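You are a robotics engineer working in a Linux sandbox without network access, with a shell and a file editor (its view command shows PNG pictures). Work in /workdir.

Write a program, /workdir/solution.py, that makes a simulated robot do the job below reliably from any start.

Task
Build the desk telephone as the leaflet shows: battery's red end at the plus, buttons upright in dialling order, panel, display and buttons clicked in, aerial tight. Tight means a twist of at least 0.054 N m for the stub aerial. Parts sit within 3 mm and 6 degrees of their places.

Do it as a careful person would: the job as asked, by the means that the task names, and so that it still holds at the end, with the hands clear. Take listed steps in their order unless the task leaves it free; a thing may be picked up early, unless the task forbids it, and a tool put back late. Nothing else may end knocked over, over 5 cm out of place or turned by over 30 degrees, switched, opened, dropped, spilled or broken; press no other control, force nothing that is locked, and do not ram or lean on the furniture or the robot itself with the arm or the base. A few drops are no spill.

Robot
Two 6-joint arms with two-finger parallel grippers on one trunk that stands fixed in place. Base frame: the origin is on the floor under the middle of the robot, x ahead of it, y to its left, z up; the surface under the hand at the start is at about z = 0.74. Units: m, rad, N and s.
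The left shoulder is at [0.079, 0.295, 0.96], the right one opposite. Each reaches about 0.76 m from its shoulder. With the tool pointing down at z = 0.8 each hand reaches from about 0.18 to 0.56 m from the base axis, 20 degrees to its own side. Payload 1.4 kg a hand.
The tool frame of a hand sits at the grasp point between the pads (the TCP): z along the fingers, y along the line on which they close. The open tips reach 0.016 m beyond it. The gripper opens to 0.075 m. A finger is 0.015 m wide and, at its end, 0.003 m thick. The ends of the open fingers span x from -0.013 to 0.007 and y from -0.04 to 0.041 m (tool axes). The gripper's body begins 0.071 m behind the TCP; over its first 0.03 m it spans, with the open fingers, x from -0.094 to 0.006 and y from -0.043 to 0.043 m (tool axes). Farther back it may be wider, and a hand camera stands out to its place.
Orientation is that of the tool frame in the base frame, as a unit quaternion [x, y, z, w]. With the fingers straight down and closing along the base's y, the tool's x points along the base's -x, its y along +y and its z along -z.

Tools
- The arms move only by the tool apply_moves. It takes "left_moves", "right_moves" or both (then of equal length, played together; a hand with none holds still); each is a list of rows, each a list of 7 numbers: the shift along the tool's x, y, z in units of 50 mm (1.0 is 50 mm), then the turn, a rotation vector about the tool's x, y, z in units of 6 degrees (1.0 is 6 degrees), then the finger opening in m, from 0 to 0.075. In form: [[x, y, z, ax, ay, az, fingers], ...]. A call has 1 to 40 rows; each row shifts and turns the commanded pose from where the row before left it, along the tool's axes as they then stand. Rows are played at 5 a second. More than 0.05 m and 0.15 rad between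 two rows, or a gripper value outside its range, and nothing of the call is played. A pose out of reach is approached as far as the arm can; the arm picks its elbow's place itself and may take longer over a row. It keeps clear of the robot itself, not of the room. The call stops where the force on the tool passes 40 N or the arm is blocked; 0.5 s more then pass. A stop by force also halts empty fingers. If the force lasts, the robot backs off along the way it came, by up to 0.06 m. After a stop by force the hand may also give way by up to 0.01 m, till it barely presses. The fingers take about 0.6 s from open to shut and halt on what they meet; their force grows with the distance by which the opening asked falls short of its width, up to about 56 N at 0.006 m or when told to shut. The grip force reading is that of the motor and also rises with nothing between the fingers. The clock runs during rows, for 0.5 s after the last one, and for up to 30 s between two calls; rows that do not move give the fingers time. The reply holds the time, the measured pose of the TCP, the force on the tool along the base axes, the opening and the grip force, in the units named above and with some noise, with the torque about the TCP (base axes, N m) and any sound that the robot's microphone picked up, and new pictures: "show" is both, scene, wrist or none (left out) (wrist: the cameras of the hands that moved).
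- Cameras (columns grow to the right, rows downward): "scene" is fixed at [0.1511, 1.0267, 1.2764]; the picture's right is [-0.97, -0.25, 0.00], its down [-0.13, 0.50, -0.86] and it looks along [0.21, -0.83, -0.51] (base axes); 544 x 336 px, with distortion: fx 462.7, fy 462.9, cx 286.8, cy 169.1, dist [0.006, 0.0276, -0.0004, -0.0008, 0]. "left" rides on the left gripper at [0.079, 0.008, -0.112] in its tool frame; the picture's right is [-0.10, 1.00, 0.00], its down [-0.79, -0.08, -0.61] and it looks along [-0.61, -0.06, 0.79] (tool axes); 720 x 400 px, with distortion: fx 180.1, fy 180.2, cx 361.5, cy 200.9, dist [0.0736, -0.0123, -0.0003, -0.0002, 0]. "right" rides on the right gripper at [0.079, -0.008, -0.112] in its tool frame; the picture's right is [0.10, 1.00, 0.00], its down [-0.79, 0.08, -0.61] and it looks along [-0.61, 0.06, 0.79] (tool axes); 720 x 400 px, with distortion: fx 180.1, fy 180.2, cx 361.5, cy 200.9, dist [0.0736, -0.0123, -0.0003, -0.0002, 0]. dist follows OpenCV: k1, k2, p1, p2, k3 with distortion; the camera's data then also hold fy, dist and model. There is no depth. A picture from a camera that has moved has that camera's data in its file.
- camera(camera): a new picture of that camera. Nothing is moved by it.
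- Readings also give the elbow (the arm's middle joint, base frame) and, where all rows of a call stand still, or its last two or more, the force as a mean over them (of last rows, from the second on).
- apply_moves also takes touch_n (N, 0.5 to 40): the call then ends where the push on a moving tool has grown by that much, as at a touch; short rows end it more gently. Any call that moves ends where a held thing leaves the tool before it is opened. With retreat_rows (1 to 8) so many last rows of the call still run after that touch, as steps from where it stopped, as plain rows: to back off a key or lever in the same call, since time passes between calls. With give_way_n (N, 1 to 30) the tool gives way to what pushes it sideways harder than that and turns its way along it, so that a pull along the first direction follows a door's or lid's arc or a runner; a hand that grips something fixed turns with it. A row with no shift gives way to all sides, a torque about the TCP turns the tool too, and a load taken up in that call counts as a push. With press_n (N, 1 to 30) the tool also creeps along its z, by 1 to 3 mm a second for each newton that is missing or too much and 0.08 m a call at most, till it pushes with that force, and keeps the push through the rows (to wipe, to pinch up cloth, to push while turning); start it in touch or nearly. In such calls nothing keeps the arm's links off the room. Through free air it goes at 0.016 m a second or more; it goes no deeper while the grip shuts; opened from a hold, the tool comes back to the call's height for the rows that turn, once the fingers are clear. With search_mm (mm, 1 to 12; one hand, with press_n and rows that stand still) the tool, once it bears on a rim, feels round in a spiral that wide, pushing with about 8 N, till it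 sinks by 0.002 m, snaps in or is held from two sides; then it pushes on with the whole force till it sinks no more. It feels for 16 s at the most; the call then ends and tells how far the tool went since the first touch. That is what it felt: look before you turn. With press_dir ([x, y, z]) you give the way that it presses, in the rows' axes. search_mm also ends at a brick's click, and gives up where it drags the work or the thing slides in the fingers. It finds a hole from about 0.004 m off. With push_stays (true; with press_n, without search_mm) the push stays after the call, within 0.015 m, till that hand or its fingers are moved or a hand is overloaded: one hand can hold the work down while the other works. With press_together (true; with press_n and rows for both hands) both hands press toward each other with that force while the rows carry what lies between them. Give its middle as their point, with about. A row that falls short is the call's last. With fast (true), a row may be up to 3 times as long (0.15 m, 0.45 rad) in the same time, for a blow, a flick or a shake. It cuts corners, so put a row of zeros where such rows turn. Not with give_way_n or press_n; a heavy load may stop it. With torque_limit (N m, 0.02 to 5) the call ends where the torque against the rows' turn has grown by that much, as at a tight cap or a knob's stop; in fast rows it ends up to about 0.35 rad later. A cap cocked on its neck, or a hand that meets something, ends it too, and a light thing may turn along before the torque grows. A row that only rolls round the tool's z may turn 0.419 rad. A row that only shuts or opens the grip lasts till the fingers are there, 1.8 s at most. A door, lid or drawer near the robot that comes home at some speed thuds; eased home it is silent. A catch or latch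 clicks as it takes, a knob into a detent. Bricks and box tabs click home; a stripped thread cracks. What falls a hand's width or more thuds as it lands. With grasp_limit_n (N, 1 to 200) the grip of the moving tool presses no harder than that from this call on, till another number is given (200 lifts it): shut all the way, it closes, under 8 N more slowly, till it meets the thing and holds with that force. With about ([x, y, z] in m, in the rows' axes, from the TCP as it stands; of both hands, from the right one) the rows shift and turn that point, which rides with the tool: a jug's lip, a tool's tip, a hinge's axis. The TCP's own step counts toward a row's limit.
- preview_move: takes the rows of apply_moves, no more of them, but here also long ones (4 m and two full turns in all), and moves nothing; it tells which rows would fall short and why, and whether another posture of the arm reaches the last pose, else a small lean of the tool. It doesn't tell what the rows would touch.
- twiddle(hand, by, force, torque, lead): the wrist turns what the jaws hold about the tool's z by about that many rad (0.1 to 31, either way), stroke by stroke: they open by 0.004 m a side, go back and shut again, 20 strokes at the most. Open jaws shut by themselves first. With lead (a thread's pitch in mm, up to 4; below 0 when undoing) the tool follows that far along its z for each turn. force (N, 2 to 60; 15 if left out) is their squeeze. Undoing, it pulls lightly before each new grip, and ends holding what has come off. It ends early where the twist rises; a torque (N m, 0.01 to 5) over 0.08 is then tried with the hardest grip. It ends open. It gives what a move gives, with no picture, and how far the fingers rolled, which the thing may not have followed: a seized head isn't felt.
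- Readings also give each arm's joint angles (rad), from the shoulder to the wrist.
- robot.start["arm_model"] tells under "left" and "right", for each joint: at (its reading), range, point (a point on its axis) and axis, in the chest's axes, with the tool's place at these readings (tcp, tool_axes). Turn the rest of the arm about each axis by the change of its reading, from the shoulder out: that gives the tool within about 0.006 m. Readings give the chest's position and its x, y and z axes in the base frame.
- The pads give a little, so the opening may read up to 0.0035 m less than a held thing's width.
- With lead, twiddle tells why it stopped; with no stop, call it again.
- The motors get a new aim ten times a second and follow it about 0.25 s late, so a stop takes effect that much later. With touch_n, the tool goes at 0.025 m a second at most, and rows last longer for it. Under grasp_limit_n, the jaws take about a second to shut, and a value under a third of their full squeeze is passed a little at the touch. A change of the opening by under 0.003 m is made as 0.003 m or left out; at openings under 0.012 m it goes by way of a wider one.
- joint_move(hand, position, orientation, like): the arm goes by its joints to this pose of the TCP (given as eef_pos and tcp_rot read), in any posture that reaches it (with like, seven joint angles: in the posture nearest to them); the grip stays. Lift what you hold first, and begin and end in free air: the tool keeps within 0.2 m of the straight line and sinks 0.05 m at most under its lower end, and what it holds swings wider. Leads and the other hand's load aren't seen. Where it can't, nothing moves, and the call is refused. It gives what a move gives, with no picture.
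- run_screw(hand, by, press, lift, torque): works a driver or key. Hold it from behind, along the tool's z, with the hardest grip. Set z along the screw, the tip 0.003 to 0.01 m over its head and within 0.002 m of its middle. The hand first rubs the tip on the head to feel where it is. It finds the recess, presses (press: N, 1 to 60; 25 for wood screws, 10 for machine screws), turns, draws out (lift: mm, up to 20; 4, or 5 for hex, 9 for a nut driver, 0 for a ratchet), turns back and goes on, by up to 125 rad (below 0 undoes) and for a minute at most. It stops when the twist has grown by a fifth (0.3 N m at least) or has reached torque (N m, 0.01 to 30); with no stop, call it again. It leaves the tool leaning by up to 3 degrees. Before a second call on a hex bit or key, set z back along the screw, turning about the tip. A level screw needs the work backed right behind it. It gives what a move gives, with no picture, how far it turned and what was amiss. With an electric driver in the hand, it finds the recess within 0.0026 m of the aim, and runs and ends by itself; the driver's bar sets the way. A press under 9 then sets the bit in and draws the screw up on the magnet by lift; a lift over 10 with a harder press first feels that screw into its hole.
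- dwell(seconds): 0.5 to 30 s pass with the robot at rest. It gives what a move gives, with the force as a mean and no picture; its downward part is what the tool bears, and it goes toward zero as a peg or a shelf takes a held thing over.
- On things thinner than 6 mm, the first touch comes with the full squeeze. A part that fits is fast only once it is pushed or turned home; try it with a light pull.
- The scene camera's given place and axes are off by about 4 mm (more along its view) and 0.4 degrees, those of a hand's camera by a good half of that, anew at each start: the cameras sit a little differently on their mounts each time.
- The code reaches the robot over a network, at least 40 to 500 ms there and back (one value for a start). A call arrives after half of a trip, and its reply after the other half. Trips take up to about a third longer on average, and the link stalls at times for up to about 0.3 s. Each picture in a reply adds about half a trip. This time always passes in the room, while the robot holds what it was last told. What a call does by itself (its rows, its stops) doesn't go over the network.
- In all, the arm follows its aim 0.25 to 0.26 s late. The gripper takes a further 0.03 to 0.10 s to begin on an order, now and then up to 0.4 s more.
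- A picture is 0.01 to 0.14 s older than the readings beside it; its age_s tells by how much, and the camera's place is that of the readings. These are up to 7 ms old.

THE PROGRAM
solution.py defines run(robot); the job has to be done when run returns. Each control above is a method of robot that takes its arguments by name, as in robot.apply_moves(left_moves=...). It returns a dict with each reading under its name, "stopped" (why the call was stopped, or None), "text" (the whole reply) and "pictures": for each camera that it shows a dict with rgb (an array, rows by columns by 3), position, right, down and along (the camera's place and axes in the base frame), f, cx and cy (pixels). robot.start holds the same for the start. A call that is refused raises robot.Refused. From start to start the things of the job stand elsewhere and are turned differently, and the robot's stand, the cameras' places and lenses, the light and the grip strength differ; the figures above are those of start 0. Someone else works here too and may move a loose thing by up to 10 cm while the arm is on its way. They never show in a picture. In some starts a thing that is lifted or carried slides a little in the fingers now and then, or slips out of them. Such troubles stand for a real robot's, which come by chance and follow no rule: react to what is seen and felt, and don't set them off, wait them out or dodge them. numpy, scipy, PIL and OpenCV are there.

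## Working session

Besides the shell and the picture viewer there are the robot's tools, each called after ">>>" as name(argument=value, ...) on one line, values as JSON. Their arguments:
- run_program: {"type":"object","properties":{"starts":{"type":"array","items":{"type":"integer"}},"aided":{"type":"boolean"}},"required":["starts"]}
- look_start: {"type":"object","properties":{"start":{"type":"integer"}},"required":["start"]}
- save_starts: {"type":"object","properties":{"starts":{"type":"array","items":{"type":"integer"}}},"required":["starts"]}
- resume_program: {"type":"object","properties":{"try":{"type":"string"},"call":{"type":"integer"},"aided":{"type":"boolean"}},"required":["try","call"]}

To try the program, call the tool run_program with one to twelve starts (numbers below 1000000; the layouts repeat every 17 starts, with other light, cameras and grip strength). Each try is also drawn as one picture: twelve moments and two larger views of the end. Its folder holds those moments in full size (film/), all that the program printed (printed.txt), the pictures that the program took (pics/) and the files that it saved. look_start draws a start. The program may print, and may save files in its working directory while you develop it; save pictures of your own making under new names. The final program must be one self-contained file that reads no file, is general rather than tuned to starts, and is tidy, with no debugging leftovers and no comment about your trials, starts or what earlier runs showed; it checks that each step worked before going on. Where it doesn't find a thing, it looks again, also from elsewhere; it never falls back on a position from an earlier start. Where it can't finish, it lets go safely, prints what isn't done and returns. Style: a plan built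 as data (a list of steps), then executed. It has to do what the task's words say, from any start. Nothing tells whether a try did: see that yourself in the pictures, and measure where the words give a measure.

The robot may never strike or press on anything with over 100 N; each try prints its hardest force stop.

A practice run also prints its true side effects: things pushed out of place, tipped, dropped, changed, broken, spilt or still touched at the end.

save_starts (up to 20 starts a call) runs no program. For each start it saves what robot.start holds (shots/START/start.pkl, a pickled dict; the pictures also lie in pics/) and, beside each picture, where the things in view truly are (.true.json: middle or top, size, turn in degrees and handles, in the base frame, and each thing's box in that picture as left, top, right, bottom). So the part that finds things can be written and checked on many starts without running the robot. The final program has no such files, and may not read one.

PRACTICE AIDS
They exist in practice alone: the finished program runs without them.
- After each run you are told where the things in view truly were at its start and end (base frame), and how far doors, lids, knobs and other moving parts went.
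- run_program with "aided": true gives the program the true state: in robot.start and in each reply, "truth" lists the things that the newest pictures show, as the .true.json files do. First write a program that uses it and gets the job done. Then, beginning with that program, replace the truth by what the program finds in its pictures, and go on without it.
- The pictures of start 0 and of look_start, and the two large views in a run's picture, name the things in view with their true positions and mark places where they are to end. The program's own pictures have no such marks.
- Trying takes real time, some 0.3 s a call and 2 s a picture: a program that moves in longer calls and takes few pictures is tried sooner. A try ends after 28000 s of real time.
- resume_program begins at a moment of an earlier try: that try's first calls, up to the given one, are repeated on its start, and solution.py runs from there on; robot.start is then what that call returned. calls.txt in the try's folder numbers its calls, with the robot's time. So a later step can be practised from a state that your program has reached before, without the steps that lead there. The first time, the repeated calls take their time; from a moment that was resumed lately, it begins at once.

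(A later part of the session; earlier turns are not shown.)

```bash
cd /workdir && cat src/d_view.py src/e_hand.py src/f_calib.py
```

```text
# ---------------------------------------------------------------- pictures and fitting shapes to them

def spread(along, about):
    """A pose's covariance from its deviations in mm and degrees (one figure or three each)."""
    return np.diag(np.r_[np.ones(3) * along * MM, np.ones(3) * about * DEG] ** 2)


class Body:
    """A shape at a believed pose. Without a `doubt` (covariance) a fit leaves it where it is."""

    def __init__(self, shape, T, doubt=None):
        self.shape, self.T, self.doubt = shape, T, doubt


class View:
    """A picture with its lens and its camera's believed pose."""

    def __init__(self, picture):
        self.rgb = picture["rgb"]
        self.focal = np.array([picture["f"], picture.get("fy", picture["f"])])
        self.centre = np.array([picture["cx"], picture["cy"]])
        self.lens = np.array(picture.get("dist", np.zeros(5)), float)
        axes = Rotation.from_matrix(np.array([picture["right"], picture["down"], picture["along"]]).T)
        self.read = self.T = pose(picture["position"], axes.as_matrix())
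        self.doubt = None
        self.blocked = np.zeros(self.rgb.shape[:2], np.uint8)
        self.blockers = []

    def smooth(self):
        return cv2.GaussianBlur(self.rgb.astype(np.float32), (0, 0), 0.6)

    def blue(self):
        red, green, blue = cv2.split(cv2.GaussianBlur(self.smooth, (0, 0), 1.0))
        return cv2.morphologyEx(np.minimum(blue - red, 3 * (blue - green)) / (blue + red + 20), cv2.MORPH_CLOSE,
                                np.ones((5, 5)))

    def from_hand(self, mount):
        """The same picture in the tool's frame, with nothing counted as hidden."""
        view = copy.copy(self)
        view.T, view.doubt, view.blocked, view.blockers = mount, None, np.zeros_like(self.blocked), []
        return view

    def project(self, points):
        local = (points - self.T[:3, 3]) @ self.T[:3, :3]
        depth = np.maximum(local[..., 2], 1e-3)
        x, y = local[..., 0] / depth, local[..., 1] / depth
        k1, k2, p1, p2, k3 = self.lens
        r2 = np.minimum(x * x + y * y, 6.0)
        scale = 1 + r2 * (k1 + r2 * (k2 + r2 * k3))
        u = x * scale + 2 * p1 * np.clip(x * y, -6, 6) + p2 * (r2 + 2 * np.minimum(x * x, 6))
        v = y * scale + 2 * p2 * np.clip(x * y, -6, 6) + p1 * (r2 + 2 * np.minimum(y * y, 6))
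        return np.stack([u, v], -1) * self.focal + self.centre

    def rays(self, pixels):
        K = np.array([[self.focal[0], 0, self.centre[0]], [0, self.focal[1], self.centre[1]], [0, 0, 1]])
        flat = cv2.undistortPointsIter(np.array(pixels, float).reshape(-1, 1, 2), K, self.lens, None, None,
                                       (cv2.TERM_CRITERIA_COUNT, 20, 0))[:, 0]
        return unit(np.c_[flat, np.ones(len(flat))]) @ self.T[:3, :3].T

    def shows(self, points):
        """Which points lie in the picture and are not behind the gripper."""
        u, v = np.moveaxis(self.project(points), -1, 0)
        rows, columns = self.blocked.shape
        inside = (u > 4) & (v > 4) & (u < columns - 5) & (v < rows - 5)
        return inside & (self.blocked[(v * inside).astype(int), (u * inside).astype(int)] == 0)

    def hidden(self, points, but=()):
        hidden = np.zeros(len(points), bool)
        for body in self.blockers:
            if not any(body is other for other in but):
                back = inverse(body.T)
                hidden |= body.shape.hides(apply(back, self.T[:3, 3]), apply(back, points), 0.3 * MM)
        return hidden

    def sample(self, points, image=None):
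        pixels = self.project(points).astype(np.float32)
        return cv2.remap(self.smooth if image is None else image, pixels, None, cv2.INTER_CUBIC,
                         borderMode=cv2.BORDER_REPLICATE)

    def seen(self, body, but=()):
        """The indices of a body's edge points that should show."""
        shape = body.shape
        eye = apply(inverse(body.T), self.T[:3, 3])
        index = np.flatnonzero(shape.facing(eye))
        index = index[self.shows(apply(body.T, shape.points[index]))]
        index = index[~shape.hides(eye, shape.points[index])]
        return index[~self.hidden(apply(body.T, shape.points[index]), (body, *but))]

    def edges(self, body, index, width, image=None):
        """For edge points: the points, the pixels to the likeliest edge across them, its strength, pixels per m."""
        points = apply(body.T, body.shape.points[index])
        pixels = self.project(points)
        rates = np.stack([self.project(points + 1e-5 * axis) - pixels for axis in np.eye(3)], -1) / 1e-5
        along = np.einsum("nij,nj->ni", rates, body.shape.tangents[index] @ body.T[:3, :3].T)
        density = np.minimum(1.0, np.linalg.norm(along, axis=1) * body.shape.spacing * MM / 2.5)
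        along = unit(along)
        across = along[:, ::-1] * [-1, 1]
        offsets = np.arange(-np.ceil(2 * width) - 2.5, np.ceil(2 * width) + 2.6, 0.5)
        grid = pixels[:, None] + offsets[:, None] * across[:, None]
        profile = sum(cv2.remap(self.smooth if image is None else image, (grid + k * along[:, None]).astype(np.float32),
                                None, cv2.INTER_CUBIC, borderMode=cv2.BORDER_REPLICATE) for k in (-1, 0, 1)) / 3
        profile = profile.reshape(len(points), len(offsets), -1)
        step = np.linalg.norm(profile[:, 5:-3] - profile[:, 3:-5], axis=2)
        light = profile.mean(2)
        ridge = 2 * light[:, 4:-4] - light[:, :-8] - light[:, 8:]
        is_line = body.shape.kind[index, None] == LINE
        response = np.where(is_line, ridge, step)
        before, here, after = response[:, :-2], response[:, 1:-1], response[:, 2:]
        contrast = np.where(is_line, light[:, 5:-5] - np.maximum(light[:, 1:-9], light[:, 9:-1]), here)
        contrast = np.maximum(contrast, 0) / (4 + 0.05 * np.abs(light[:, 5:-5]))
        strength = ((here > before) & (here >= after)) * contrast ** 2 / (1 + contrast ** 2)
        place = offsets[5:-5] + np.clip(0.25 * (before - after) / np.minimum(before - 2 * here + after, -1e-6), -.25, .25)
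        best = np.arange(len(points)), (strength * (1 + 0.15 * np.log1p(contrast))
                                        * np.exp(-0.5 * (place / width) ** 2)).argmax(1)
        return points, place[best], strength[best], density * body.shape.weight[index], \
            np.einsum("ni,nij->nj", across, rates)


def adjust(views, bodies, widths, channel=None, believed=None):
    """Moves the doubtful ones among views and bodies till the bodies' edges lie on the pictures' edges.

    Each of them gets `sure`, the covariance that is left. Returns, for each body, the share of its
    edges that the pictures bear out and how much edge there was to see.
    """
    free = [item for item in (*views, *bodies) if item.doubt is not None]
    slots = {id(item): slice(6 * k, 6 * k + 6) for k, item in enumerate(free)}
    believed = [(believed or {}).get(item, item.T) for item in free]
    prior = block_diag(*[np.linalg.inv(item.doubt) for item in free]) if free else np.zeros((0, 0))
    information, visible = prior, {}
    for round_, width in enumerate(widths):
        rows, offsets, weights, shares, owners = [np.zeros((0, len(prior)))], [[]], [[]], [[]], [[]]
        for view, (k, body) in itertools.product(views, enumerate(bodies)):
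            if round_ % 3 == 0:
                visible[id(view), k] = view.seen(body)
            if len(visible[id(view), k]):
                points, offset, strength, share, rate = view.edges(body, visible[id(view), k], width,
                                                                   channel and channel(view))
                row = np.zeros((len(points), len(prior)))
                for item, sign in ((view, -1), (body, 1)):
                    if item.doubt is not None:
                        row[:, slots[id(item)]] = sign * np.c_[rate, np.cross(points - item.T[:3, 3], rate)]
                for gathered, new in zip((rows, offsets, weights, shares, owners),
                                         (row, offset, strength * share, share, np.full(len(points), k))):
                    gathered.append(new)
        rows, offsets, weights, shares, owners = map(np.concatenate, (rows, offsets, weights, shares, owners))
        pull = prior @ np.concatenate([[]] + [gap(T, item.T) for T, item in zip(believed, free)])
        step = np.zeros(len(prior))
        for tolerance in (1.0, 0.7, 0.5, 0.5):
            trust = weights / (1 + ((offsets - rows @ step) / (tolerance * width)) ** 2) ** 2 / (0.5 * width) ** 2
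            information = prior + rows.T @ (rows * trust[:, None])
            step = np.linalg.solve(information, pull + rows.T @ (trust * offsets))
        for item in free:
            item.T = nudge(item.T, step[slots[id(item)]])
    covariance = np.linalg.inv(information)
    for item in free:
        item.sure = covariance[slots[id(item)], slots[id(item)]]
    borne = weights * np.exp(-0.5 * ((offsets - rows @ step) / 0.6) ** 2)
    amounts = np.bincount(owners.astype(int), shares, len(bodies))
    return np.bincount(owners.astype(int), borne, len(bodies)) / (amounts + 1e-6), amounts


def overlap(view, mat, changes):
    """The one among several nudges of the camera that lays the mat's outline best over the blue in the picture."""
    v, u = np.mgrid[3:view.rgb.shape[0]:7, 3:view.rgb.shape[1]:7].reshape(2, -1)
    v, u = v[view.blocked[v, u] == 0], u[view.blocked[v, u] == 0]
    blue = view.blue[v, u]
    vote = np.clip(blue / np.percentile(blue, 97) * 3 - 1.8, -0.6, 0.6)
    rays, scores = view.rays(np.c_[u, v]), []
    for change in changes:
        turned = rays @ rotation(change[3:]).T
        eye = view.T[:3, 3] + change[:3] - mat.T[:3, 3]
        hits = eye[:2] + turned[:, :2] * (eye[2] / np.maximum(-turned[:, 2:], 1e-3))
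        scores.append(vote[(np.abs(hits) < mat.shape.high[:2]).all(1)].sum())
    return changes[np.argmax(scores)]


def grid(*axes):
    return np.array(list(itertools.product(*axes)), float)


# ---------------------------------------------------------------- the gripper (tool axes)

OPEN = 0.075
TIP = 0.015


@functools.lru_cache(maxsize=None)
def gripper(opening_mm):
    shape = Shape(2.0)
    sections = [(15, -6.5, 3.0), (-1, -20, 5.5), (-30, -46, 13), (-58, -92, 22)]
    for side in (-1, 1):
        def at(x, thickness, z):
            return x, side * (opening_mm / 2 + thickness), z

        for pair in zip(sections, sections[1:]):
            shape.solid([at(x, t, z) for z, back, thickness in pair for x in (back, 6.5) for t in (0, thickness)],
                        edges=False)
        front, inward = (1, 0, 0), (0, -side, 0)
        shape.edge(at(6.4, 3.15, 13.5), at(6.4, 5.36, 0), front, front)
        shape.edge(at(6.4, 5.36, -1), at(6.4, 9.72, -19), front, front)
        shape.edge(at(6.4, 0.15, 15), at(6.4, 3.15, 15), front, front, weight=3)
        shape.edge(at(5.4, 0.15, 15), at(-4.1, 0.15, 15), inward, inward)
        shape.edge(at(-8.6, 0.15, 12), at(-31, 0.87, -15), inward, inward)
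    reach = max(44, opening_mm / 2 + 23)
    shape.box(-94, 7, -reach, reach, -72, -57, edges=False)
    shape.box(-94, 4, -46, 46, -95, -72, edges=False)
    shape.box(-76, -12, -32, 32, -150, -95, edges=False)
    return shape.done()


@functools.lru_cache(maxsize=None)
def hand_points(opening_mm):
    """Points on the fingers, and points on the rest of the hand (tool axes)."""
    fingers = [(x, side * (opening_mm / 2 + share * np.interp(-z, [-15, 1, 30, 58], [3.2, 5.5, 13, 22])), z)
               for z in (15, 11, 7, 2, -4, -11, -19, -28, -38, -48) for side in (-1, 1) for share in (0.3, 1)
               for x in np.linspace(-6.3 - 0.86 * (15 - z), 6.4, 4)]
    reach = max(46, opening_mm / 2 + 23)
    body = np.vstack([grid(np.linspace(-94, 7, 6), np.linspace(-reach, reach, 6), [-57]),
                      grid([-94, 7], np.linspace(-reach, reach, 4), [-75, -95]),
                      grid([65, 85, 105], [-28, -9, 9, 28], [-98]), grid([105], [-28, 0, 28], [-118, -138])])
    return np.array(fingers) * MM, body * MM


def gripper_mask(view, tool, opening):
    """Where the hand's camera sees its own gripper."""
    mask = np.zeros_like(view.blocked)
    for corners in gripper(round(opening / MM)).corners:
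        between = (corners[:, None] + corners).reshape(-1, 3) / 2
        cv2.fillConvexPoly(mask, cv2.convexHull(view.project(apply(tool, between)).round().astype(np.int32)), 1)
    mask[:5] = 1
    return cv2.dilate(mask, np.ones((5, 5), np.uint8))


# ---------------------------------------------------------------- where an arm truly is

class Calibration:
    """Learns from located pictures how an arm's true pose departs from its readings.

    Every link may sit a little askew and every joint gives under the weight beyond it. What is left
    over in the last picture is taken to hold for postures near that picture's.
    """

    noise = spread(0.6, 0.12)

    def __init__(self, chain):
        self.chain = chain
        self.pivots = np.vstack([chain.points, chain.tool[:3, 3]])
        links = [spread(15, 1.0)] + [spread(1.5, 0.25) for _ in range(5)] + [spread(4, 0.5)]
        for link, axis in zip(links, chain.axes):
            link[3:, 3:] += np.outer(axis, axis) * (2.5 * DEG) ** 2
        self.prior = block_diag(*links, np.diag(np.full(6, 0.02 ** 2)))
        self.values, self.covariance = np.zeros(len(self.prior)), self.prior
        self.sightings = []
        self.left_over = np.zeros(6), self.noise, chain.home

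    def model(self, q, derive=True):
        """The tool's poses for the postures q (n by 6), and their derivatives by the values."""
        chain = self.chain
        frames = np.array(chain.links(q)[1:])
        places = np.einsum("jnab,jb->jna", frames[..., :3, :3], chain.points) + frames[..., :3, 3]
        axes = np.einsum("jnab,jb->jna", frames[..., :3, :3], chain.axes)
        hand = frames[5, :, :3, :3] @ (chain.wrist + chain.tool[:3, 3]) / 2 + frames[5, :, :3, 3]
        loads = np.array([sum(np.einsum("na,na->n", np.cross(mass - places[j], -UP), axes[j])
                              for mass in (places[2], places[3], hand)[np.clip(j - 1, 0, 2):]) for j in range(6)])
        F, stages = np.tile(np.eye(4), (len(q), 1, 1)), []
        for j, (pivot, error) in enumerate(zip(self.pivots, self.values[:42].reshape(7, 6))):
            stages.append((F[:, :3, :3], F[:, :3, :3] @ (pivot + error[:3]) + F[:, :3, 3]))
            F = F @ pose(pivot + error[:3], rotation(error[3:])) @ shift(*-pivot)
            if j < 6:
                F = F @ turns_about(chain.axes[j], pivot, q[:, j] - chain.home[j] + self.values[42 + j] * loads[j])
        T = F @ chain.tool
        if not derive:
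            return T
        J = np.zeros((len(q), 6, len(self.values)))
        for j, (turn, place) in enumerate(stages):
            J[:, :3, 6 * j:6 * j + 3] = J[:, 3:, 6 * j + 3:6 * j + 6] = turn
            J[:, :3, 6 * j + 3:6 * j + 6] = np.cross(turn, (T[:, :3, 3] - place)[:, :, None], axis=1)
            if j < 6:
                J[:, :, 42 + j] = J[:, :, 6 * j + 3:6 * j + 6] @ chain.axes[j] * loads[j][:, None]
        return T, J

    def truth(self, read):
        """The true pose of the tool for a pose that is read, and its covariance."""
        q = self.chain.solve(read)[0]
        T, J = (item[0] for item in self.model(q[None]))
        rest, doubt, posture = self.left_over
        near = np.exp(-np.linalg.norm(q - posture) / 0.5)
        return nudge(T, near * rest), J @ self.covariance @ J.T + near ** 2 * doubt + (1.1 - near ** 2) * self.noise

    def reading(self, T):
        """The pose that is read when the tool truly is at T."""
        read = T
        for _ in range(4):
            read = read @ inverse(self.truth(read)[0]) @ T
        return read

    def postures(self, T):
        """Roughly the joint angles that take the tool to many true poses, and their room as in Chain.solve."""
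        q, room = self.chain.solve(T)
        near = room > -0.35
        if near.any():
            read = self.chain.forward(q[near]) @ np.linalg.inv(self.model(q[near], False)) @ T[near]
            q[near], room[near] = self.chain.solve(read)
        return q, room

    def move_tool(self, change):
        """Takes in that the tool lies elsewhere on the hand than the sightings so far assumed."""
        self.sightings = [(q, T @ change, weight) for q, T, weight in self.sightings]
        self.fit()

    def learn(self, read, T, information):
        """Takes in that the tool was seen at T, as surely as the information matrix says."""
        weight = np.linalg.solve(np.eye(6) + information @ self.noise, information)
        self.sightings.append((self.chain.solve(read)[0], T, (weight + weight.T) / 2))
        self.fit()

    def fit(self):
        postures, seen, weights = map(np.array, zip(*self.sightings))
        stiffness = np.linalg.inv(self.prior)
        for step in range(4):
            poses, J = self.model(postures)
            errors = np.c_[seen[:, :3, 3] - poses[:, :3, 3],
                           Rotation.from_matrix(seen[:, :3, :3] @ poses[:, :3, :3].transpose(0, 2, 1)).as_rotvec()]
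            misfit = np.einsum("na,nab,nb->n", errors, weights, errors)
            trusted = J.transpose(0, 2, 1) @ (weights / (1 + (step > 0) * misfit / 25)[:, None, None])
            if step < 3:
                self.covariance = np.linalg.inv(stiffness + (trusted @ J).sum(0))
                self.values += self.covariance @ (np.einsum("nka,na->k", trusted, errors) - stiffness @ self.values)
        gain = self.noise @ weights[-1]
        self.left_over = gain @ errors[-1], self.noise - gain @ self.noise, postures[-1]
        self.misfit = misfit
```

```bash
cd /workdir && cat src/g_parts.py src/h_arm.py src/i_room.py
```

```text
# ---------------------------------------------------------------- the parts (mm; origin at the bottom's middle)

MAT_TOP, MAT_THICKNESS = 0.746, 0.006
KEYS = {name: (-50 + 32 * column, 14 - 27 * row)
        for row, names in enumerate([["1", "2", "3", "call"], "456", "789", "*0#"])
        for column, name in enumerate(names)}


def mat_shape():
    shape = Shape(8.0)
    shape.box(-174.6, 174.6, -429.8, 429.8, -6, 0, edges=False)
    shape.loop(rectangle(0, 0, 349.2, 859.6), 0, (0, 1), (1, 0), ROUND, 0.5)
    shape.loop(rectangle(0, 0, 349.2, 859.6), -6, (0, -1), (1, 0), ROUND, 0.2)
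    shape.loop(rectangle(0, 0, 336.2, 846.6), 0, (0, 1), (0, 1), LINE)
    return shape.done()


def base_shape():
    shape = Shape()
    shape.loop(rectangle(0, 0, 190, 180), 24, (0, 1), (1, 0))
    shape.loop(rectangle(0, 0, 190, 180), 0, (1, 0), (1, 0), weight=0.1)
    for x, y in rectangle(0, 0, 190, 180):
        shape.edge((x, y, 0), (x, y, 24), (x, 0, 0), (0, y, 0))
    shape.loop(rectangle(29, 0, 125.5, 173.5), 24, (0, 1), (-1, 0))
    shape.loop(rectangle(29, 0, 125.5, 173.5), 5, (0, 1), (-1, 0), HOLLOW, 0.5)
    shape.ring(29, 0, 125.5, 173.5, 3.2, 0, 24)
    shape.box(-95, 95, -90, 90, 0, 5, edges=False)
    shape.box(-95, -34, -90, 90, 0, 16, edges=False)
    shape.box(-95, -34, -33.8, 33.8, 0, 24, edges=False)
    for y in (-59, 59):
        shape.pocket(-66, y, 45.4, 45.4, 24, 2.5)
        shape.loop(rectangle(-66, y, 45.4, 45.4), 16, (0, 1), (-1, 0), HOLLOW, 0.5)
        shape.ring(-66, y, 45.4, 45.4, 3, 0, 21.5)
        shape.ring(-66, y, 50.4, 50.4, 3.7, 0, 24)
    shape.mark(rectangle(2, -42, 52, 38), 9)
    shape.loop(rectangle(2, -42, 47, 33), 7.9, (-1, 1), (-1, 1))
    shape.mark(rectangle(58, -42, 44, 44), 9)
    shape.mark(circle(58, -42, 19.4, 32), 9)
    for x, y in itertools.product((-13, 71), (23, 65)):
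        shape.lathe(x, y, [(4, 5), (4, 9)], foot=0)
    for x in (-14, 72):
        shape.lathe(x, 44, [(2, 5), (2, 14), (0.8, 16)], sides=12, foot=0)
    return shape.done()


def panel_shape():
    shape = Shape()
    shape.loop(rectangle(0, 0, 132, 180), 14, (0, 1), (1, 0))
    shape.loop(rectangle(0, 0, 132, 180), 5, (1, 0), (1, 0), weight=0.3)
    shape.box(-62, 62, -86, 86, 0, 5, edges=False)
    shape.box(-66, 66, -90, 90, 5, 7, edges=False)
    for x, y in KEYS.values():
        shape.pocket(x, y, 20.6, 14.6, 14, 1.2)
        shape.loop(rectangle(x, y, 20.6, 14.6), 7, (0, 1), (-1, 0), HOLLOW, 0.5)
    for y0, y1 in ((-90, -74.3), (-59.7, -47.3), (-32.7, -20.3), (-5.7, 6.7), (21.3, 90)):
        shape.box(-66, 66, y0, y1, 7, 13, edges=False)
    for x0, x1, y1 in ((-66, -60.3, 22), (-39.7, -28.3, 22), (-7.7, 3.7, 22), (24.3, 35.7, 22), (56.3, 66, 22),
                       (35, 57, 6.7)):
        shape.box(x0, x1, -90, y1, 7, 13, edges=False)
    shape.loop(rectangle(-14, 60, 88, 40), 24, (0, 1), (1, 0))
    shape.loop(rectangle(-14, 60, 88, 40), 14, (0, 1), (1, 0), HOLLOW, 0.5)
    shape.pocket(-14, 60, 80.7, 32.7, 24, 1.3)
    shape.loop(rectangle(-14, 60, 80.7, 32.7), 14, (0, 1), (-1, 0), HOLLOW, 0.5)
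    shape.ring(-14, 60, 80.7, 32.7, 3.6, 13, 22.9)
    shape.lathe(50, 74, [(3, 13), (3, 20), (2, 21)], sides=12, foot=0)
    return shape.done()


def battery_shape():
    shape = Shape(2.0)
    shape.box(-23, 23, -16, 16, 0, 12, foot=0.3)
    shape.edge((8.3, -16, 12), (8.3, 16, 12), UP, UP)
    return shape.done()


def speaker_shape():
    shape = Shape(2.0)
    shape.lathe(0, 0, [(18, 0), (18, 3.7)], sides=24, foot=0.5)
    shape.lathe(0, 0, [(11, 3.7), (11, 14)], sides=20, foot=0.1)
    return shape.done()


def board_shape():
    shape = Shape()
    shape.box(-50, 50, -28, 28, 0, 1.6, foot=0.3)
    shape.box(-17, 17, -14, 14, 1.6, 10.6, foot=0.1)
    for x in (-43, 43):
        shape.mark(circle(x, 0, 2.7, 8), 1.6, 0.7)
    return shape.done()


def display_shape():
    shape = Shape()
    shape.box(-40, 40, -16, 16, 0, 18, foot=0.3)
    shape.mark(rectangle(0, 3.8, 72.7, 20.3), 18)
    shape.mark(rectangle(0, -10.3, 31.7, 3.3), 18)
    return shape.done()


def button_shape():
    shape = Shape(1.5)
    shape.box(-10, 10, -7, 7, 0, 17)
    return shape.done()


def aerial_shape():
    shape = Shape(2.0)
    shape.lathe(0, 0, [(9.2, 0), (9.2, 14)], sides=20)
    shape.lathe(0, 0, [(7.1, 14), (6.5, 67)], sides=20, foot=0)
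    return shape.done()


def handset_shape():
    shape = Shape()
    for y in (-59, 59):
        shape.rounded(-22.1, 22.1, y - 22.1, y + 22.1, 0, 27, 4.9, foot=0.3)
    shape.rounded(-19, 19, -76.2, 76.2, 19.6, 36, 5.9)
    return shape.done()


def grips(tip, closing, width, pitches, cost=0.0, back=0.0):
    """Ways to hold a part, each as (the tool's pose in the part's frame, the width between the fingers, a cost).

    The fingertips lie round the point `tip`, drawn `back` along the fingers, and close along the part's
    axis `closing`. At pitch 0 they come from above; a greater pitch leans the hand toward its camera.
    """
    down = {"x": spin("z", 90), "y": spin("z", 0), "z": spin("x", 90)}[closing] @ spin("y", 180)
    return [(shift(*np.multiply(tip, MM)) @ down @ spin("z", flip) @ spin("y", -pitch)
             @ shift(z=-TIP - back * MM), width * MM, cost) for flip in (0, 180) for pitch in pitches]


class Kind:
    """What parts of one sort have in common. Turned by one of the `twins` (degrees), a part is as before."""

    def __init__(self, shape, ways, twins=(0,)):
        self.shape = shape
        ways = [way for way in ways if shape.distance(apply(way[0], hand_points(75)[1])).min() > 0.008]
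        self.tools, self.widths, self.costs = map(np.array, zip(*ways))
        self.twins = np.array([spin("z", degrees) for degrees in twins])


LEANS, ALL_ROUND = range(-30, 41, 10), range(-180, 180, 10)
MAT = mat_shape()
BASE = Kind(base_shape(), grips((-64.4, 0, 12), "x", 61.3, LEANS, 0.3) + grips((93.4, 0, 10), "x", 3.3, LEANS, 0.2)
            + grips((0, 88.4, 10), "y", 3.3, LEANS) + grips((0, -88.4, 11), "y", 3.3, LEANS))
PANEL = Kind(panel_shape(), grips((-8, 60, 16.5), "y", 40, LEANS) + grips((28.2, 60, 16.5), "x", 3.6, LEANS, 0.5))
BATTERY = Kind(battery_shape(), grips((0, 0, 6.5), "y", 32, LEANS) + grips((0, 0, 6.5), "x", 46, LEANS, 0.1))
SPEAKER = Kind(speaker_shape(), grips((0, 0, 7), "y", 22, LEANS), range(0, 360, 15))
BOARD = Kind(board_shape(), grips((0, 0, 4.5), "y", 28, LEANS) + grips((0, 0, 4.5), "x", 34, LEANS, 0.05))
DISPLAY = Kind(display_shape(), grips((0, 0, 11.5), "y", 32, LEANS))
BUTTON = Kind(button_shape(), grips((0, 0, 8.5), "x", 20, ALL_ROUND, 0.0, 1.5)
              + grips((0, 0, 8.5), "y", 14, ALL_ROUND, 0.05, 1.5) + grips((0, 0, 8.5), "z", 17, ALL_ROUND, 0.1, 1.5))
AERIAL = Kind(aerial_shape(), grips((0, 0, 35), "x", 13.6, [0]) + grips((0, 0, 38), "x", 13.6, [-55, -45, 45, 55]),
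              range(0, 360, 15))
HANDSET = Kind(handset_shape(), grips((0, 0, 21), "x", 38, LEANS) + grips((0, -25, 21), "x", 38, LEANS, 0.3)
               + grips((0, 25, 21), "x", 38, LEANS, 0.3), (0, 180))


def seat(x, y, z):
    return shift(x * MM, y * MM, z * MM)


class Part(Body):
    """A part with its `seat` in the base's frame, which it enters `depth` (mm) before it is home."""

    def __init__(self, name, kind, place=None, depth=0, clicks=False):
        super().__init__(kind.shape, None)
        self.name, self.kind, self.seat, self.depth, self.clicks = name, kind, place, depth * MM, clicks
        self.fitted = False


def all_parts():
    parts = [Part("base", BASE), Part("speaker", SPEAKER, seat(58, -42, 5), 4),
             Part("battery", BATTERY, seat(2, -42, 5), 4), Part("board", BOARD, seat(29, 44, 9), 7),
             Part("panel", PANEL, seat(29, 0, 19), 5, True), Part("display", DISPLAY, seat(15, 60, 33), 10, True),
             Part("aerial", AERIAL, seat(79, 74, 33), 7), Part("handset", HANDSET, seat(-66, 0, 16), 8)]
    parts += [Part("button " + key, BUTTON, seat(29 + x, y, 26), 7, True) for key, (x, y) in KEYS.items()]
    return {part.name: part for part in parts}


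# ---------------------------------------------------------------- moving an arm

class Trouble(Exception):
    """A step did not go as it should."""


class Arm:
    """One arm. `T` is where its tool truly is; `read` and `aim` are its measured and its commanded pose."""

    slack = np.array([1, 5, 3, 9, 8, 10]) * 0.0007

    def __init__(self, robot, side):
        start = robot.start
        self.robot, self.side = robot, side
        self.chain = Chain(start["arm_model"][side], pose(start["chest position"], np.array(start["chest axes"]).T))
        self.calibration = Calibration(self.chain)
        self.take(start)
        self.aim, self.opening = self.read, OPEN
        self.given = self.mount = inverse(self.read) @ View(start["pictures"][side]).read
        self.held = self.hold = None

    def take(self, reply):
        self.reply = reply
        self.read = pose(reply[self.side + "_eef_pos"], Rotation.from_quat(reply[self.side + "_tcp_rot"]).as_matrix())
        self.width = reply[self.side + "_width"]

    @property
    def T(self):
        return self.calibration.truth(self.read)[0]

    def command(self, aims, rest=0, **options):
        """Leads the commanded pose through the aims, in straight lines, and stays for `rest` rows."""
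        rows = []
        for aim in aims:
            change = gap(aim, self.aim)
            count = int(max(1, np.ceil(np.linalg.norm(change[:3]) / 0.047), np.ceil(np.linalg.norm(change[3:]) / 0.14)))
            for _ in range(count):
                step = inverse(self.aim) @ nudge(self.aim, change / count)
                rows.append([*(step[:3, 3] / 0.05).tolist(), *(rotvec(step) / (6 * DEG)).tolist(), self.opening])
                self.aim = nudge(self.aim, change / count)
        rows += [[0, 0, 0, 0, 0, 0, self.opening]] * rest
        for first in range(0, len(rows), 40):
            self.take(self.robot.apply_moves(**{self.side + "_moves": rows[first:first + 40]}, **options))
            stopped = self.reply["stopped"] or ""
            if "is now the measured one" in stopped or np.linalg.norm(gap(self.aim, self.read)[:3]) > 0.04:
                self.aim = self.read
                raise Trouble(f"the {self.side} arm was held up: {stopped or 'out of reach'}")
            if stopped or "press_n" in options:
                self.aim = pose(self.read[:3, 3], self.aim[:3, :3])
        return self.reply

    def set_fingers(self, opening, rest=3, **options):
        self.opening = float(np.clip(opening, 0, OPEN))
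        return self.command([], rest, **options)

    def aim_for(self, T, wrist=True):
        """The aim that takes the tool from where it rests to the true pose T, allowing for the joints' friction.

        Without `wrist` only the first three joints move, which is the more exact for small steps.
        """
        target = self.calibration.reading(T)
        aimed, now, wanted = self.chain.solve(np.array([self.aim, self.read, target]))[0]
        change = wanted - now
        if not wrist:
            places = self.chain.forward(now + 1e-4 * np.eye(6)[:3])[:, :3, 3]
            rates = (places - self.chain.forward(now)[:3, 3]).T / 1e-4
            change = np.r_[np.linalg.solve(rates, target[:3, 3] - self.read[:3, 3]), 0, 0, 0]
        room = np.clip(self.slack - np.sign(change) * (aimed - now), 0, 2 * self.slack)
        return self.chain.forward(aimed + change + room * np.clip(change / 0.0015, -1, 1))

    def move(self, T, wrist=True, rest=0, **options):
        """Goes straight to a true pose nearby."""
        if self.chain.solve(self.calibration.reading(T))[1] < -0.12:
            raise Trouble(f"the {self.side} arm can't reach there")
        return self.command([self.aim_for(T, wrist)], rest, **options)

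    def settle(self, T, within=1.0, turn=1.0, point=(0, 0, TIP), tries=8):
        """Corrects till a point of the tool is `within` so many mm of where it is at T, and the tool within `turn`
        degrees. Returns whether it got there."""
        for attempt in range(tries + 1):
            now = self.T
            askew = np.linalg.norm(gap(T, now)[3:]) > turn * DEG and attempt < tries / 2
            error = apply(T, point) - apply(now, point)
            if not askew and np.linalg.norm(error * [1, 1, 0.6]) < within * MM:
                return True
            if attempt < tries:
                self.move(T if askew else shift(*error) @ now, askew or np.linalg.norm(error) > 0.012)
        return False

    def follow(self, path):
        """Goes through true poses without stopping to correct."""
        self.command([self.calibration.reading(T) for T in path], 1)

    def press(self, force, rest=4, **options):
        """Pushes straight down with that force. Returns the reply."""
        down = (self.aim[:3, :3].T @ -UP).tolist()
        return self.command([], rest, press_n=force, press_dir=down, **options)


# ---------------------------------------------------------------- keeping clear of things

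class Relief:
    """How high things stand over each millimetre of the table, also with every thing grown sideways."""

    size = np.array([1100, 1500])
    growths = {"fine": 2, "coarse": 11, "links": 45}

    def __init__(self, mat, bodies, columns=()):
        self.origin = mat.T[:2, 3] - [0.6, 0.75]
        ahead, left = np.ix_(*(self.origin[k] + np.arange(self.size[k]) * MM for k in (0, 1)))
        x, y = ahead - mat.T[0, 3], left - mat.T[1, 3]
        table = np.where((abs(x) < 0.175) & (abs(y) < 0.43), MAT_TOP, MAT_TOP - MAT_THICKNESS)
        leaflet = np.clip((x - 0.21) * 1.75, 0, 0.28) * (abs(y) < 0.22)
        wall, clutter, stand = 2.0 * (y < -0.565), 0.12 * (y > 0.58), 0.125 * ((ahead < 0.165) & (abs(left) < 0.44))
        heights = (table + leaflet + wall + clutter + stand).astype(np.float32)
        outlines = [apply(body.T, corners) for body in bodies for corners in body.shape.corners] + list(columns)
        for corners in sorted(outlines, key=lambda points: points[:, 2].max()):
            cv2.fillConvexPoly(heights, cv2.convexHull(np.array(self.cells(corners)[::-1], np.int32).T.copy()),
                               float(corners[:, 2].max()))
        self.maps = {name: cv2.dilate(heights, np.ones((2 * grow + 1,) * 2, np.uint8))
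                     for name, grow in self.growths.items()}

    def cells(self, points):
        return tuple(np.clip(np.rint((points[..., k] - self.origin[k]) / MM), 0, self.size[k] - 1).astype(np.int32)
                     for k in (0, 1))

    def over(self, name, poses, points):
        """For each pose, the least height of the points (given in its axes) over what is below them."""
        placed = (points.astype(np.float32) @ poses[:, :3, :3].transpose(0, 2, 1).astype(np.float32)
                  + poses[:, None, :3, 3].astype(np.float32))
        return (placed[..., 2] - self.maps[name][self.cells(placed)]).min(1)

    def links_clear(self, chain, q):
        frames, spots = chain.links(q), chain.points
        least = [self.over("links", frames[link], np.array(points)) for link, points in (
            (3, np.linspace(spots[2], spots[3], 5)), (4, [spots[3], 2 * spots[4] - chain.wrist]),
            (6, [chain.wrist, (2 * chain.wrist + chain.tool[:3, 3]) / 3]))]
        return np.min(least, axis=0) - 0.045

    def clearance(self, arm, tools, q, opening, fine=True):
        """How high each of the tool's poses keeps the arm over everything, less the margins its bulkier parts need."""
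        fingers, body = hand_points(round(opening / MM))
        return np.min([self.over("fine" if fine else "coarse", tools, fingers), self.over("coarse", tools, body) - 0.004,
                       self.links_clear(arm.chain, q)], axis=0)
```

```bash
cd /workdir && cat src/j_world.py src/l_route.py
```

```text
# ---------------------------------------------------------------- what is where

def blueness(view):
    return view.blue * 300


def lever(origin, point):
    """Turns a nudge about `origin` into the same motion as a nudge about `point`."""
    A = np.eye(6)
    A[:3, 3:] = -np.cross(np.eye(3), point[:3, 3] - origin[:3, 3])
    return A


def laid_flat(shape, T):
    """T set down on the mat, on the side that is nearest to being the lowest."""
    axis = np.argmax(abs(T[2, :3]))
    upward = T[:3, axis] * np.sign(T[2, axis])
    turn = rotation(unit(np.cross(upward, UP)) * angle_between(upward, UP) * DEG) @ T[:3, :3]
    middle = apply(T, shape.middle)
    return pose(np.r_[(middle - turn @ shape.middle)[:2], MAT_TOP - (shape.hull @ turn[2]).min()], turn)


class World:
    """The mat, the parts and the arms, all in a frame that is tied to the mat."""

    def __init__(self, robot):
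        self.robot = robot
        self.arms = {side: Arm(robot, side) for side in ("left", "right")}
        self.parts = all_parts()
        self.phone = self.parts["base"]
        self.mat = Body(MAT, shift(0.48, 0.03, MAT_TOP))

    def find_mat(self):
        scene = View(self.robot.start["pictures"]["scene"])
        steps = np.arange(-0.24, 0.25, 0.02)
        self.mat.T = nudge(self.mat.T, -overlap(scene, self.mat, grid(steps, steps, [0], [0], [0], [0])))
        self.mat.doubt = spread([20, 20, 0.01], 0.01)
        scene.doubt = spread(4, 0.4)
        adjust([scene], [self.mat], (6, 4, 3, 2), blueness)
        self.mat.doubt = None
        for arm in self.arms.values():
            self.locate(arm, self.robot.start["pictures"][arm.side])

    def find_fingers(self, arm, views):
        """Learns how the hand's camera sits on the gripper, from pictures of the open fingers."""
        fingers = Body(gripper(round(OPEN / MM)), np.eye(4), spread(3, 0.25))
        adjust([view.from_hand(arm.given) for view in views], [fingers], (6, 4, 3, 2, 1.5, 1))
        change = arm.mount @ inverse(arm.given) @ fingers.T
        arm.mount = inverse(fingers.T) @ arm.given
        arm.calibration.move_tool(change)

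    def lying(self, but=()):
        """The parts that are known to lie on the table."""
        held = [arm.held for arm in self.arms.values()]
        return [part for part in self.parts.values()
                if part.T is not None and not part.fitted and part not in held and part not in but]

    def relief(self, arm, but=()):
        other = next(other for other in self.arms.values() if other is not arm)
        return Relief(self.mat, self.lying(but), [apply(other.T, hand_points(75)[1] * 1.3) + UP])

    def locate(self, arm, picture, learn=True):
        """Works out from the mat where a hand's picture was taken, and lets the arm learn from that."""
        view = View(picture)
        read = arm.read = view.read @ inverse(arm.given)
        tool, doubt = arm.calibration.truth(read)
        expected = view.T = tool @ arm.mount
        A = lever(tool, view.T)
        view.blocked = gripper_mask(view, tool, arm.width)
        view.blockers = self.lying() + ([Body(arm.held.shape, tool @ arm.hold)] if arm.held else [])
        view.doubt = 4 * A @ doubt @ A.T + spread(2, 0.3)
        if not arm.calibration.sightings:
            turns = np.arange(-8, 9, 2) * DEG
            view.T = nudge(view.T, overlap(view, self.mat, grid([0], [0], [0], turns, turns, turns)))
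        wide = np.trace(doubt[3:, 3:]) > (0.5 * DEG) ** 2
        adjust([view], [self.mat], (10,) * int(wide) + (6, 4, 3, 2), blueness)
        adjust([view], [self.mat], (2, 1.5, 1, 1), believed={view: expected})
        if learn:
            information = np.linalg.inv(view.sure) - np.linalg.inv(view.doubt)
            unbiased = nudge(view.T, np.linalg.solve(information + np.linalg.inv(spread(100, 20)),
                                                     np.linalg.solve(view.doubt, gap(view.T, expected))))
            arm.calibration.learn(read, unbiased @ inverse(arm.mount), A.T @ information @ A)
            view.T = arm.calibration.truth(read)[0] @ arm.mount
        view.doubt = None
        return view

    def look(self, arm, learn=True):
        return self.locate(arm, self.robot.camera(camera=arm.side)["pictures"][arm.side], learn)

    def refit(self, part, views, give=0.4):
        """Fits a lying part to the pictures, near where it is believed. Returns how well they bear it out."""
        part.T = laid_flat(part.shape, part.T)
        radius = part.shape.radius / MM
        part.doubt = spread([4, 4, give], [60 * give / radius, 60 * give / radius, 200 / radius])
        support = adjust(views, [part], (4, 3, 2, 1.5, 1, 1))[0][0]
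        part.doubt = None
        return support

    def refit_held(self, arm, view, slide=2.0):
        """Fits the held part to a picture; between the jaws it can slide and pivot but hardly more."""
        own = view.from_hand(arm.mount)
        own.blockers = [Body(gripper(round(arm.width / MM)), np.eye(4))]
        pinch = lever(shift(z=TIP / 2), arm.hold)
        body = Body(arm.held.shape, arm.hold, pinch @ spread([slide, 0.4, slide], [0.7, 2 * slide, 0.7]) @ pinch.T)
        support = adjust([own], [body], (3, 2, 1.5, 1, 1))[0][0]
        return body.T, support

    def travel(self, arm, goal):
        """Takes the hand, with what it holds, over everything else to a pose in free air."""
        relief, start, routes = self.relief(arm), arm.T, []
        outward = unit((start[:3, 3] + goal[:3, 3] - 2 * arm.chain.points[0]) * [1, 1, 0])
        load = apply(arm.hold, arm.held.shape.points[::4]) if arm.held else None
        lowest = min(start[2, 3], goal[2, 3])
        for inward, rise in sorted(itertools.product((0, 0.03, 0.08), (0, 0.015, 0.03, 0.05, 0.08, 0.12, 0.17)), key=sum):
            corners = np.array([start, *(shift(*-inward * outward[:2], max(0, lowest + rise - T[2, 3])) @ T
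                                         for T in (start, goal)), goal])
            q, room = arm.calibration.postures(corners)
            if room[1:].min() < -0.1:
                continue
            legs = [np.linspace(a, b, 2 + int(abs(b - a).max() / 0.04)) for a, b in zip(q, q[1:])]
            tools = arm.calibration.model(legs[1], False)
            free = relief.clearance(arm, tools, legs[1], max(arm.opening, arm.width), False).min()
            if arm.held:
                free = min(free, relief.over("coarse", tools, load).min())
            routes.append((free, legs))
            if free > 0.012:
                break
        if not routes:
            raise Trouble(f"the {arm.side} arm can't get there")
        aims = []
        for leg in max(routes, key=lambda route: route[0])[1]:
            if abs(leg[-1] - leg[0]).max() > 0.003:
                aims += spaced(arm.chain.forward(leg)) + [arm.chain.forward(leg[-1])]
        arm.command(aims + [arm.calibration.reading(goal)])


def spaced(poses):
    """Some of a close sequence of poses, the last among them, about a row apart."""
    lengths = np.cumsum([0] + [max(np.linalg.norm(step[:3]) / 0.04, np.linalg.norm(step[3:]) / 0.12)
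                               for step in map(gap, poses[1:], poses)])
    marks = np.linspace(0, lengths[-1], 2 + int(lengths[-1]))[1:]
    index = np.clip(np.searchsorted(lengths, marks), 1, len(poses) - 1)
    return [nudge(poses[k], gap(poses[k], poses[k - 1]) * (mark - lengths[k]) / (lengths[k] - lengths[k - 1]))
            for mark, k in zip(marks, index)]


# ---------------------------------------------------------------- choosing grips, and places to grip anew

HOVER = 0.03
Hop = collections.namedtuple("Hop", "cost arm start grip end release")


def effort(world, arm, relief, kind, poses, spare, seated=False):
    """For each pose of a part and each of its grips, what it costs the arm to hold it so (inf where it can't).

    The fingers are taken to stand `spare` (m) wider than the part.
    """
    tools = poses[:, None] @ kind.tools
    lean = np.degrees(np.arccos(np.clip(-tools[..., 2, 2], -1, 1)))
    steepest = 60 if kind is AERIAL and not seated else 46 if not seated else 2 if kind is AERIAL else 32
    costs = np.full(lean.shape, np.inf)
    for width in np.unique(kind.widths):
        index = np.nonzero((lean < steepest) & (abs(tools[..., 2, 1]) < 0.4) & (kind.widths == width))
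        q, room = arm.calibration.postures(tools[index])
        index, q, room = tuple(i[room > 0.02] for i in index), q[room > 0.02], room[room > 0.02]
        if len(q):
            room = np.minimum(room, arm.calibration.postures(shift(z=HOVER) @ tools[index])[1])
            free = relief.clearance(arm, tools[index], q, min(OPEN, width + spare))
            cost = ((1.0 if seated else 0.4) * (lean[index] / 40) ** 2 + 8 * np.maximum(0, 0.25 - room) ** 2
                    + 0.3 * np.maximum(0, 1 - free / 0.004) + kind.costs[index[1]])
            costs[index] = np.where((room > 0.0) & (free > (-0.001 if seated else 0.0005)), cost, np.inf)
    return costs


def free_places(world, relief, part):
    """Poses on the mat where the part can be set down: as it lies now, or on a side that is nearer to upright."""
    shape = part.shape
    now = laid_flat(shape, part.T)
    sides = [laid_flat(shape, T) for T in (np.eye(4), spin("x", 90), spin("x", -90))]
    sides = [now] * int(now[2, 2] < 0.5 and part.kind is BUTTON) + sides[:3 if now[2, 2] < -0.5 else 1]
    places = []
    for side in sides:
        side = shift(*-apply(side, shape.middle)[:2]) @ side
        outline = apply(side, grid(*(np.linspace(a, b, 2 + int((b - a) / 0.02)) for a, b in zip(shape.low, shape.high))))
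        outline = np.unique(np.round(outline * [1, 1, 0], 4), axis=0)
        spots = grid(np.arange(-0.15, 0.1, 0.025), np.arange(-0.4, 0.41, 0.025)) + world.mat.T[:2, 3]
        turns = np.array([spin("z", yaw) for yaw in range(0, 360, 20)])
        poses = (np.array([shift(x, y, MAT_TOP) for x, y in spots])[:, None] @ turns).reshape(-1, 4, 4)
        corners = outline @ poses[:, :3, :3].transpose(0, 2, 1) + poses[:, None, :3, 3] - world.mat.T[:3, 3]
        free = (abs(corners[..., :2]) < MAT.high[:2] - 0.012).all((1, 2)) & (relief.over("coarse", poses, outline) > -MM)
        places.append(poses[free] @ shift(z=-MAT_TOP) @ side)
    return np.concatenate(places)


def toppling(kind, costs):
    """Setting-down costs, given that a button may be let go leaning a little. Also returns the grips to pose by."""
    grip = np.arange(costs.shape[1])
    steps = np.array([0, -1, 1, -2, 2] if kind is BUTTON else [0])
    others = grip // len(ALL_ROUND) * len(ALL_ROUND) + (grip + steps[:, None]) % len(ALL_ROUND)
    options = costs[:, others] + 0.25 * abs(steps)[:, None]
    return options.min(1), others[options.argmin(1), grip]


def first_hop(world, part, goal, seated=True):
    """The first of the fewest and easiest carries that bring a part to a goal.

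    `start` and `end` are the part's poses before and after the carry. `release` is None if that ends at
    the goal, else the grip whose tool pose is used to set the part down.
    """
    kind, arms = part.kind, list(world.arms.values())
    reliefs = [world.relief(arm, but=[part]) for arm in arms]
    starts, goals = part.T @ kind.twins, goal @ kind.twins

    def table(poses, spare, seated=False):
        return np.array([effort(world, arm, relief, kind, poses, spare, seated) for arm, relief in zip(arms, reliefs)])

    picking, ending = table(starts, 0.012), table(goals, 0.007, seated)
    holding, ends, releases = ending.min(1), goals[ending.argmin(1)], np.full(ending.shape[::2], -1)
    if (picking.min(1) + holding).min() > 1.8:
        places = free_places(world, reliefs[0], part)
        spots = places[:, :2, 3]
        detour = np.linalg.norm(spots - part.T[:2, 3], axis=1) + np.linalg.norm(spots - goal[:2, 3], axis=1)
        crowded = reliefs[0].maps["links"][reliefs[0].cells(places[:, :3, 3])] > MAT_TOP + MM
        taking = table(places, 0.012)
        setting, posed = map(np.array, zip(*(toppling(kind, costs) for costs in taking)))
        for _ in range(3):
            onward = (taking + holding[:, None]).min((0, 2))
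            if len(kind.twins) > 2:
                spot = np.unique(spots.round(3), axis=0, return_inverse=True)[1]
                onward = minimum(onward, spot, spot)
            total = setting + (onward + 1.0 + detour + 0.15 * crowded)[:, None]
            best, better = total.argmin(1), total.min(1) < holding
            holding = np.minimum(holding, total.min(1))
            ends[better] = places[best[better]]
            releases[better] = np.take_along_axis(posed, best[:, None], 1)[:, 0][better]
    total = picking + holding[:, None]
    a, twin, grip = np.unravel_index(total.argmin(), total.shape)
    if not np.isfinite(total.min()):
        raise Trouble(f"no way is open to move the {part.name}")
    return Hop(total.min(), arms[a], starts[twin], grip, ends[a, grip], releases[a, grip] if releases[a, grip] >= 0 else None)
```

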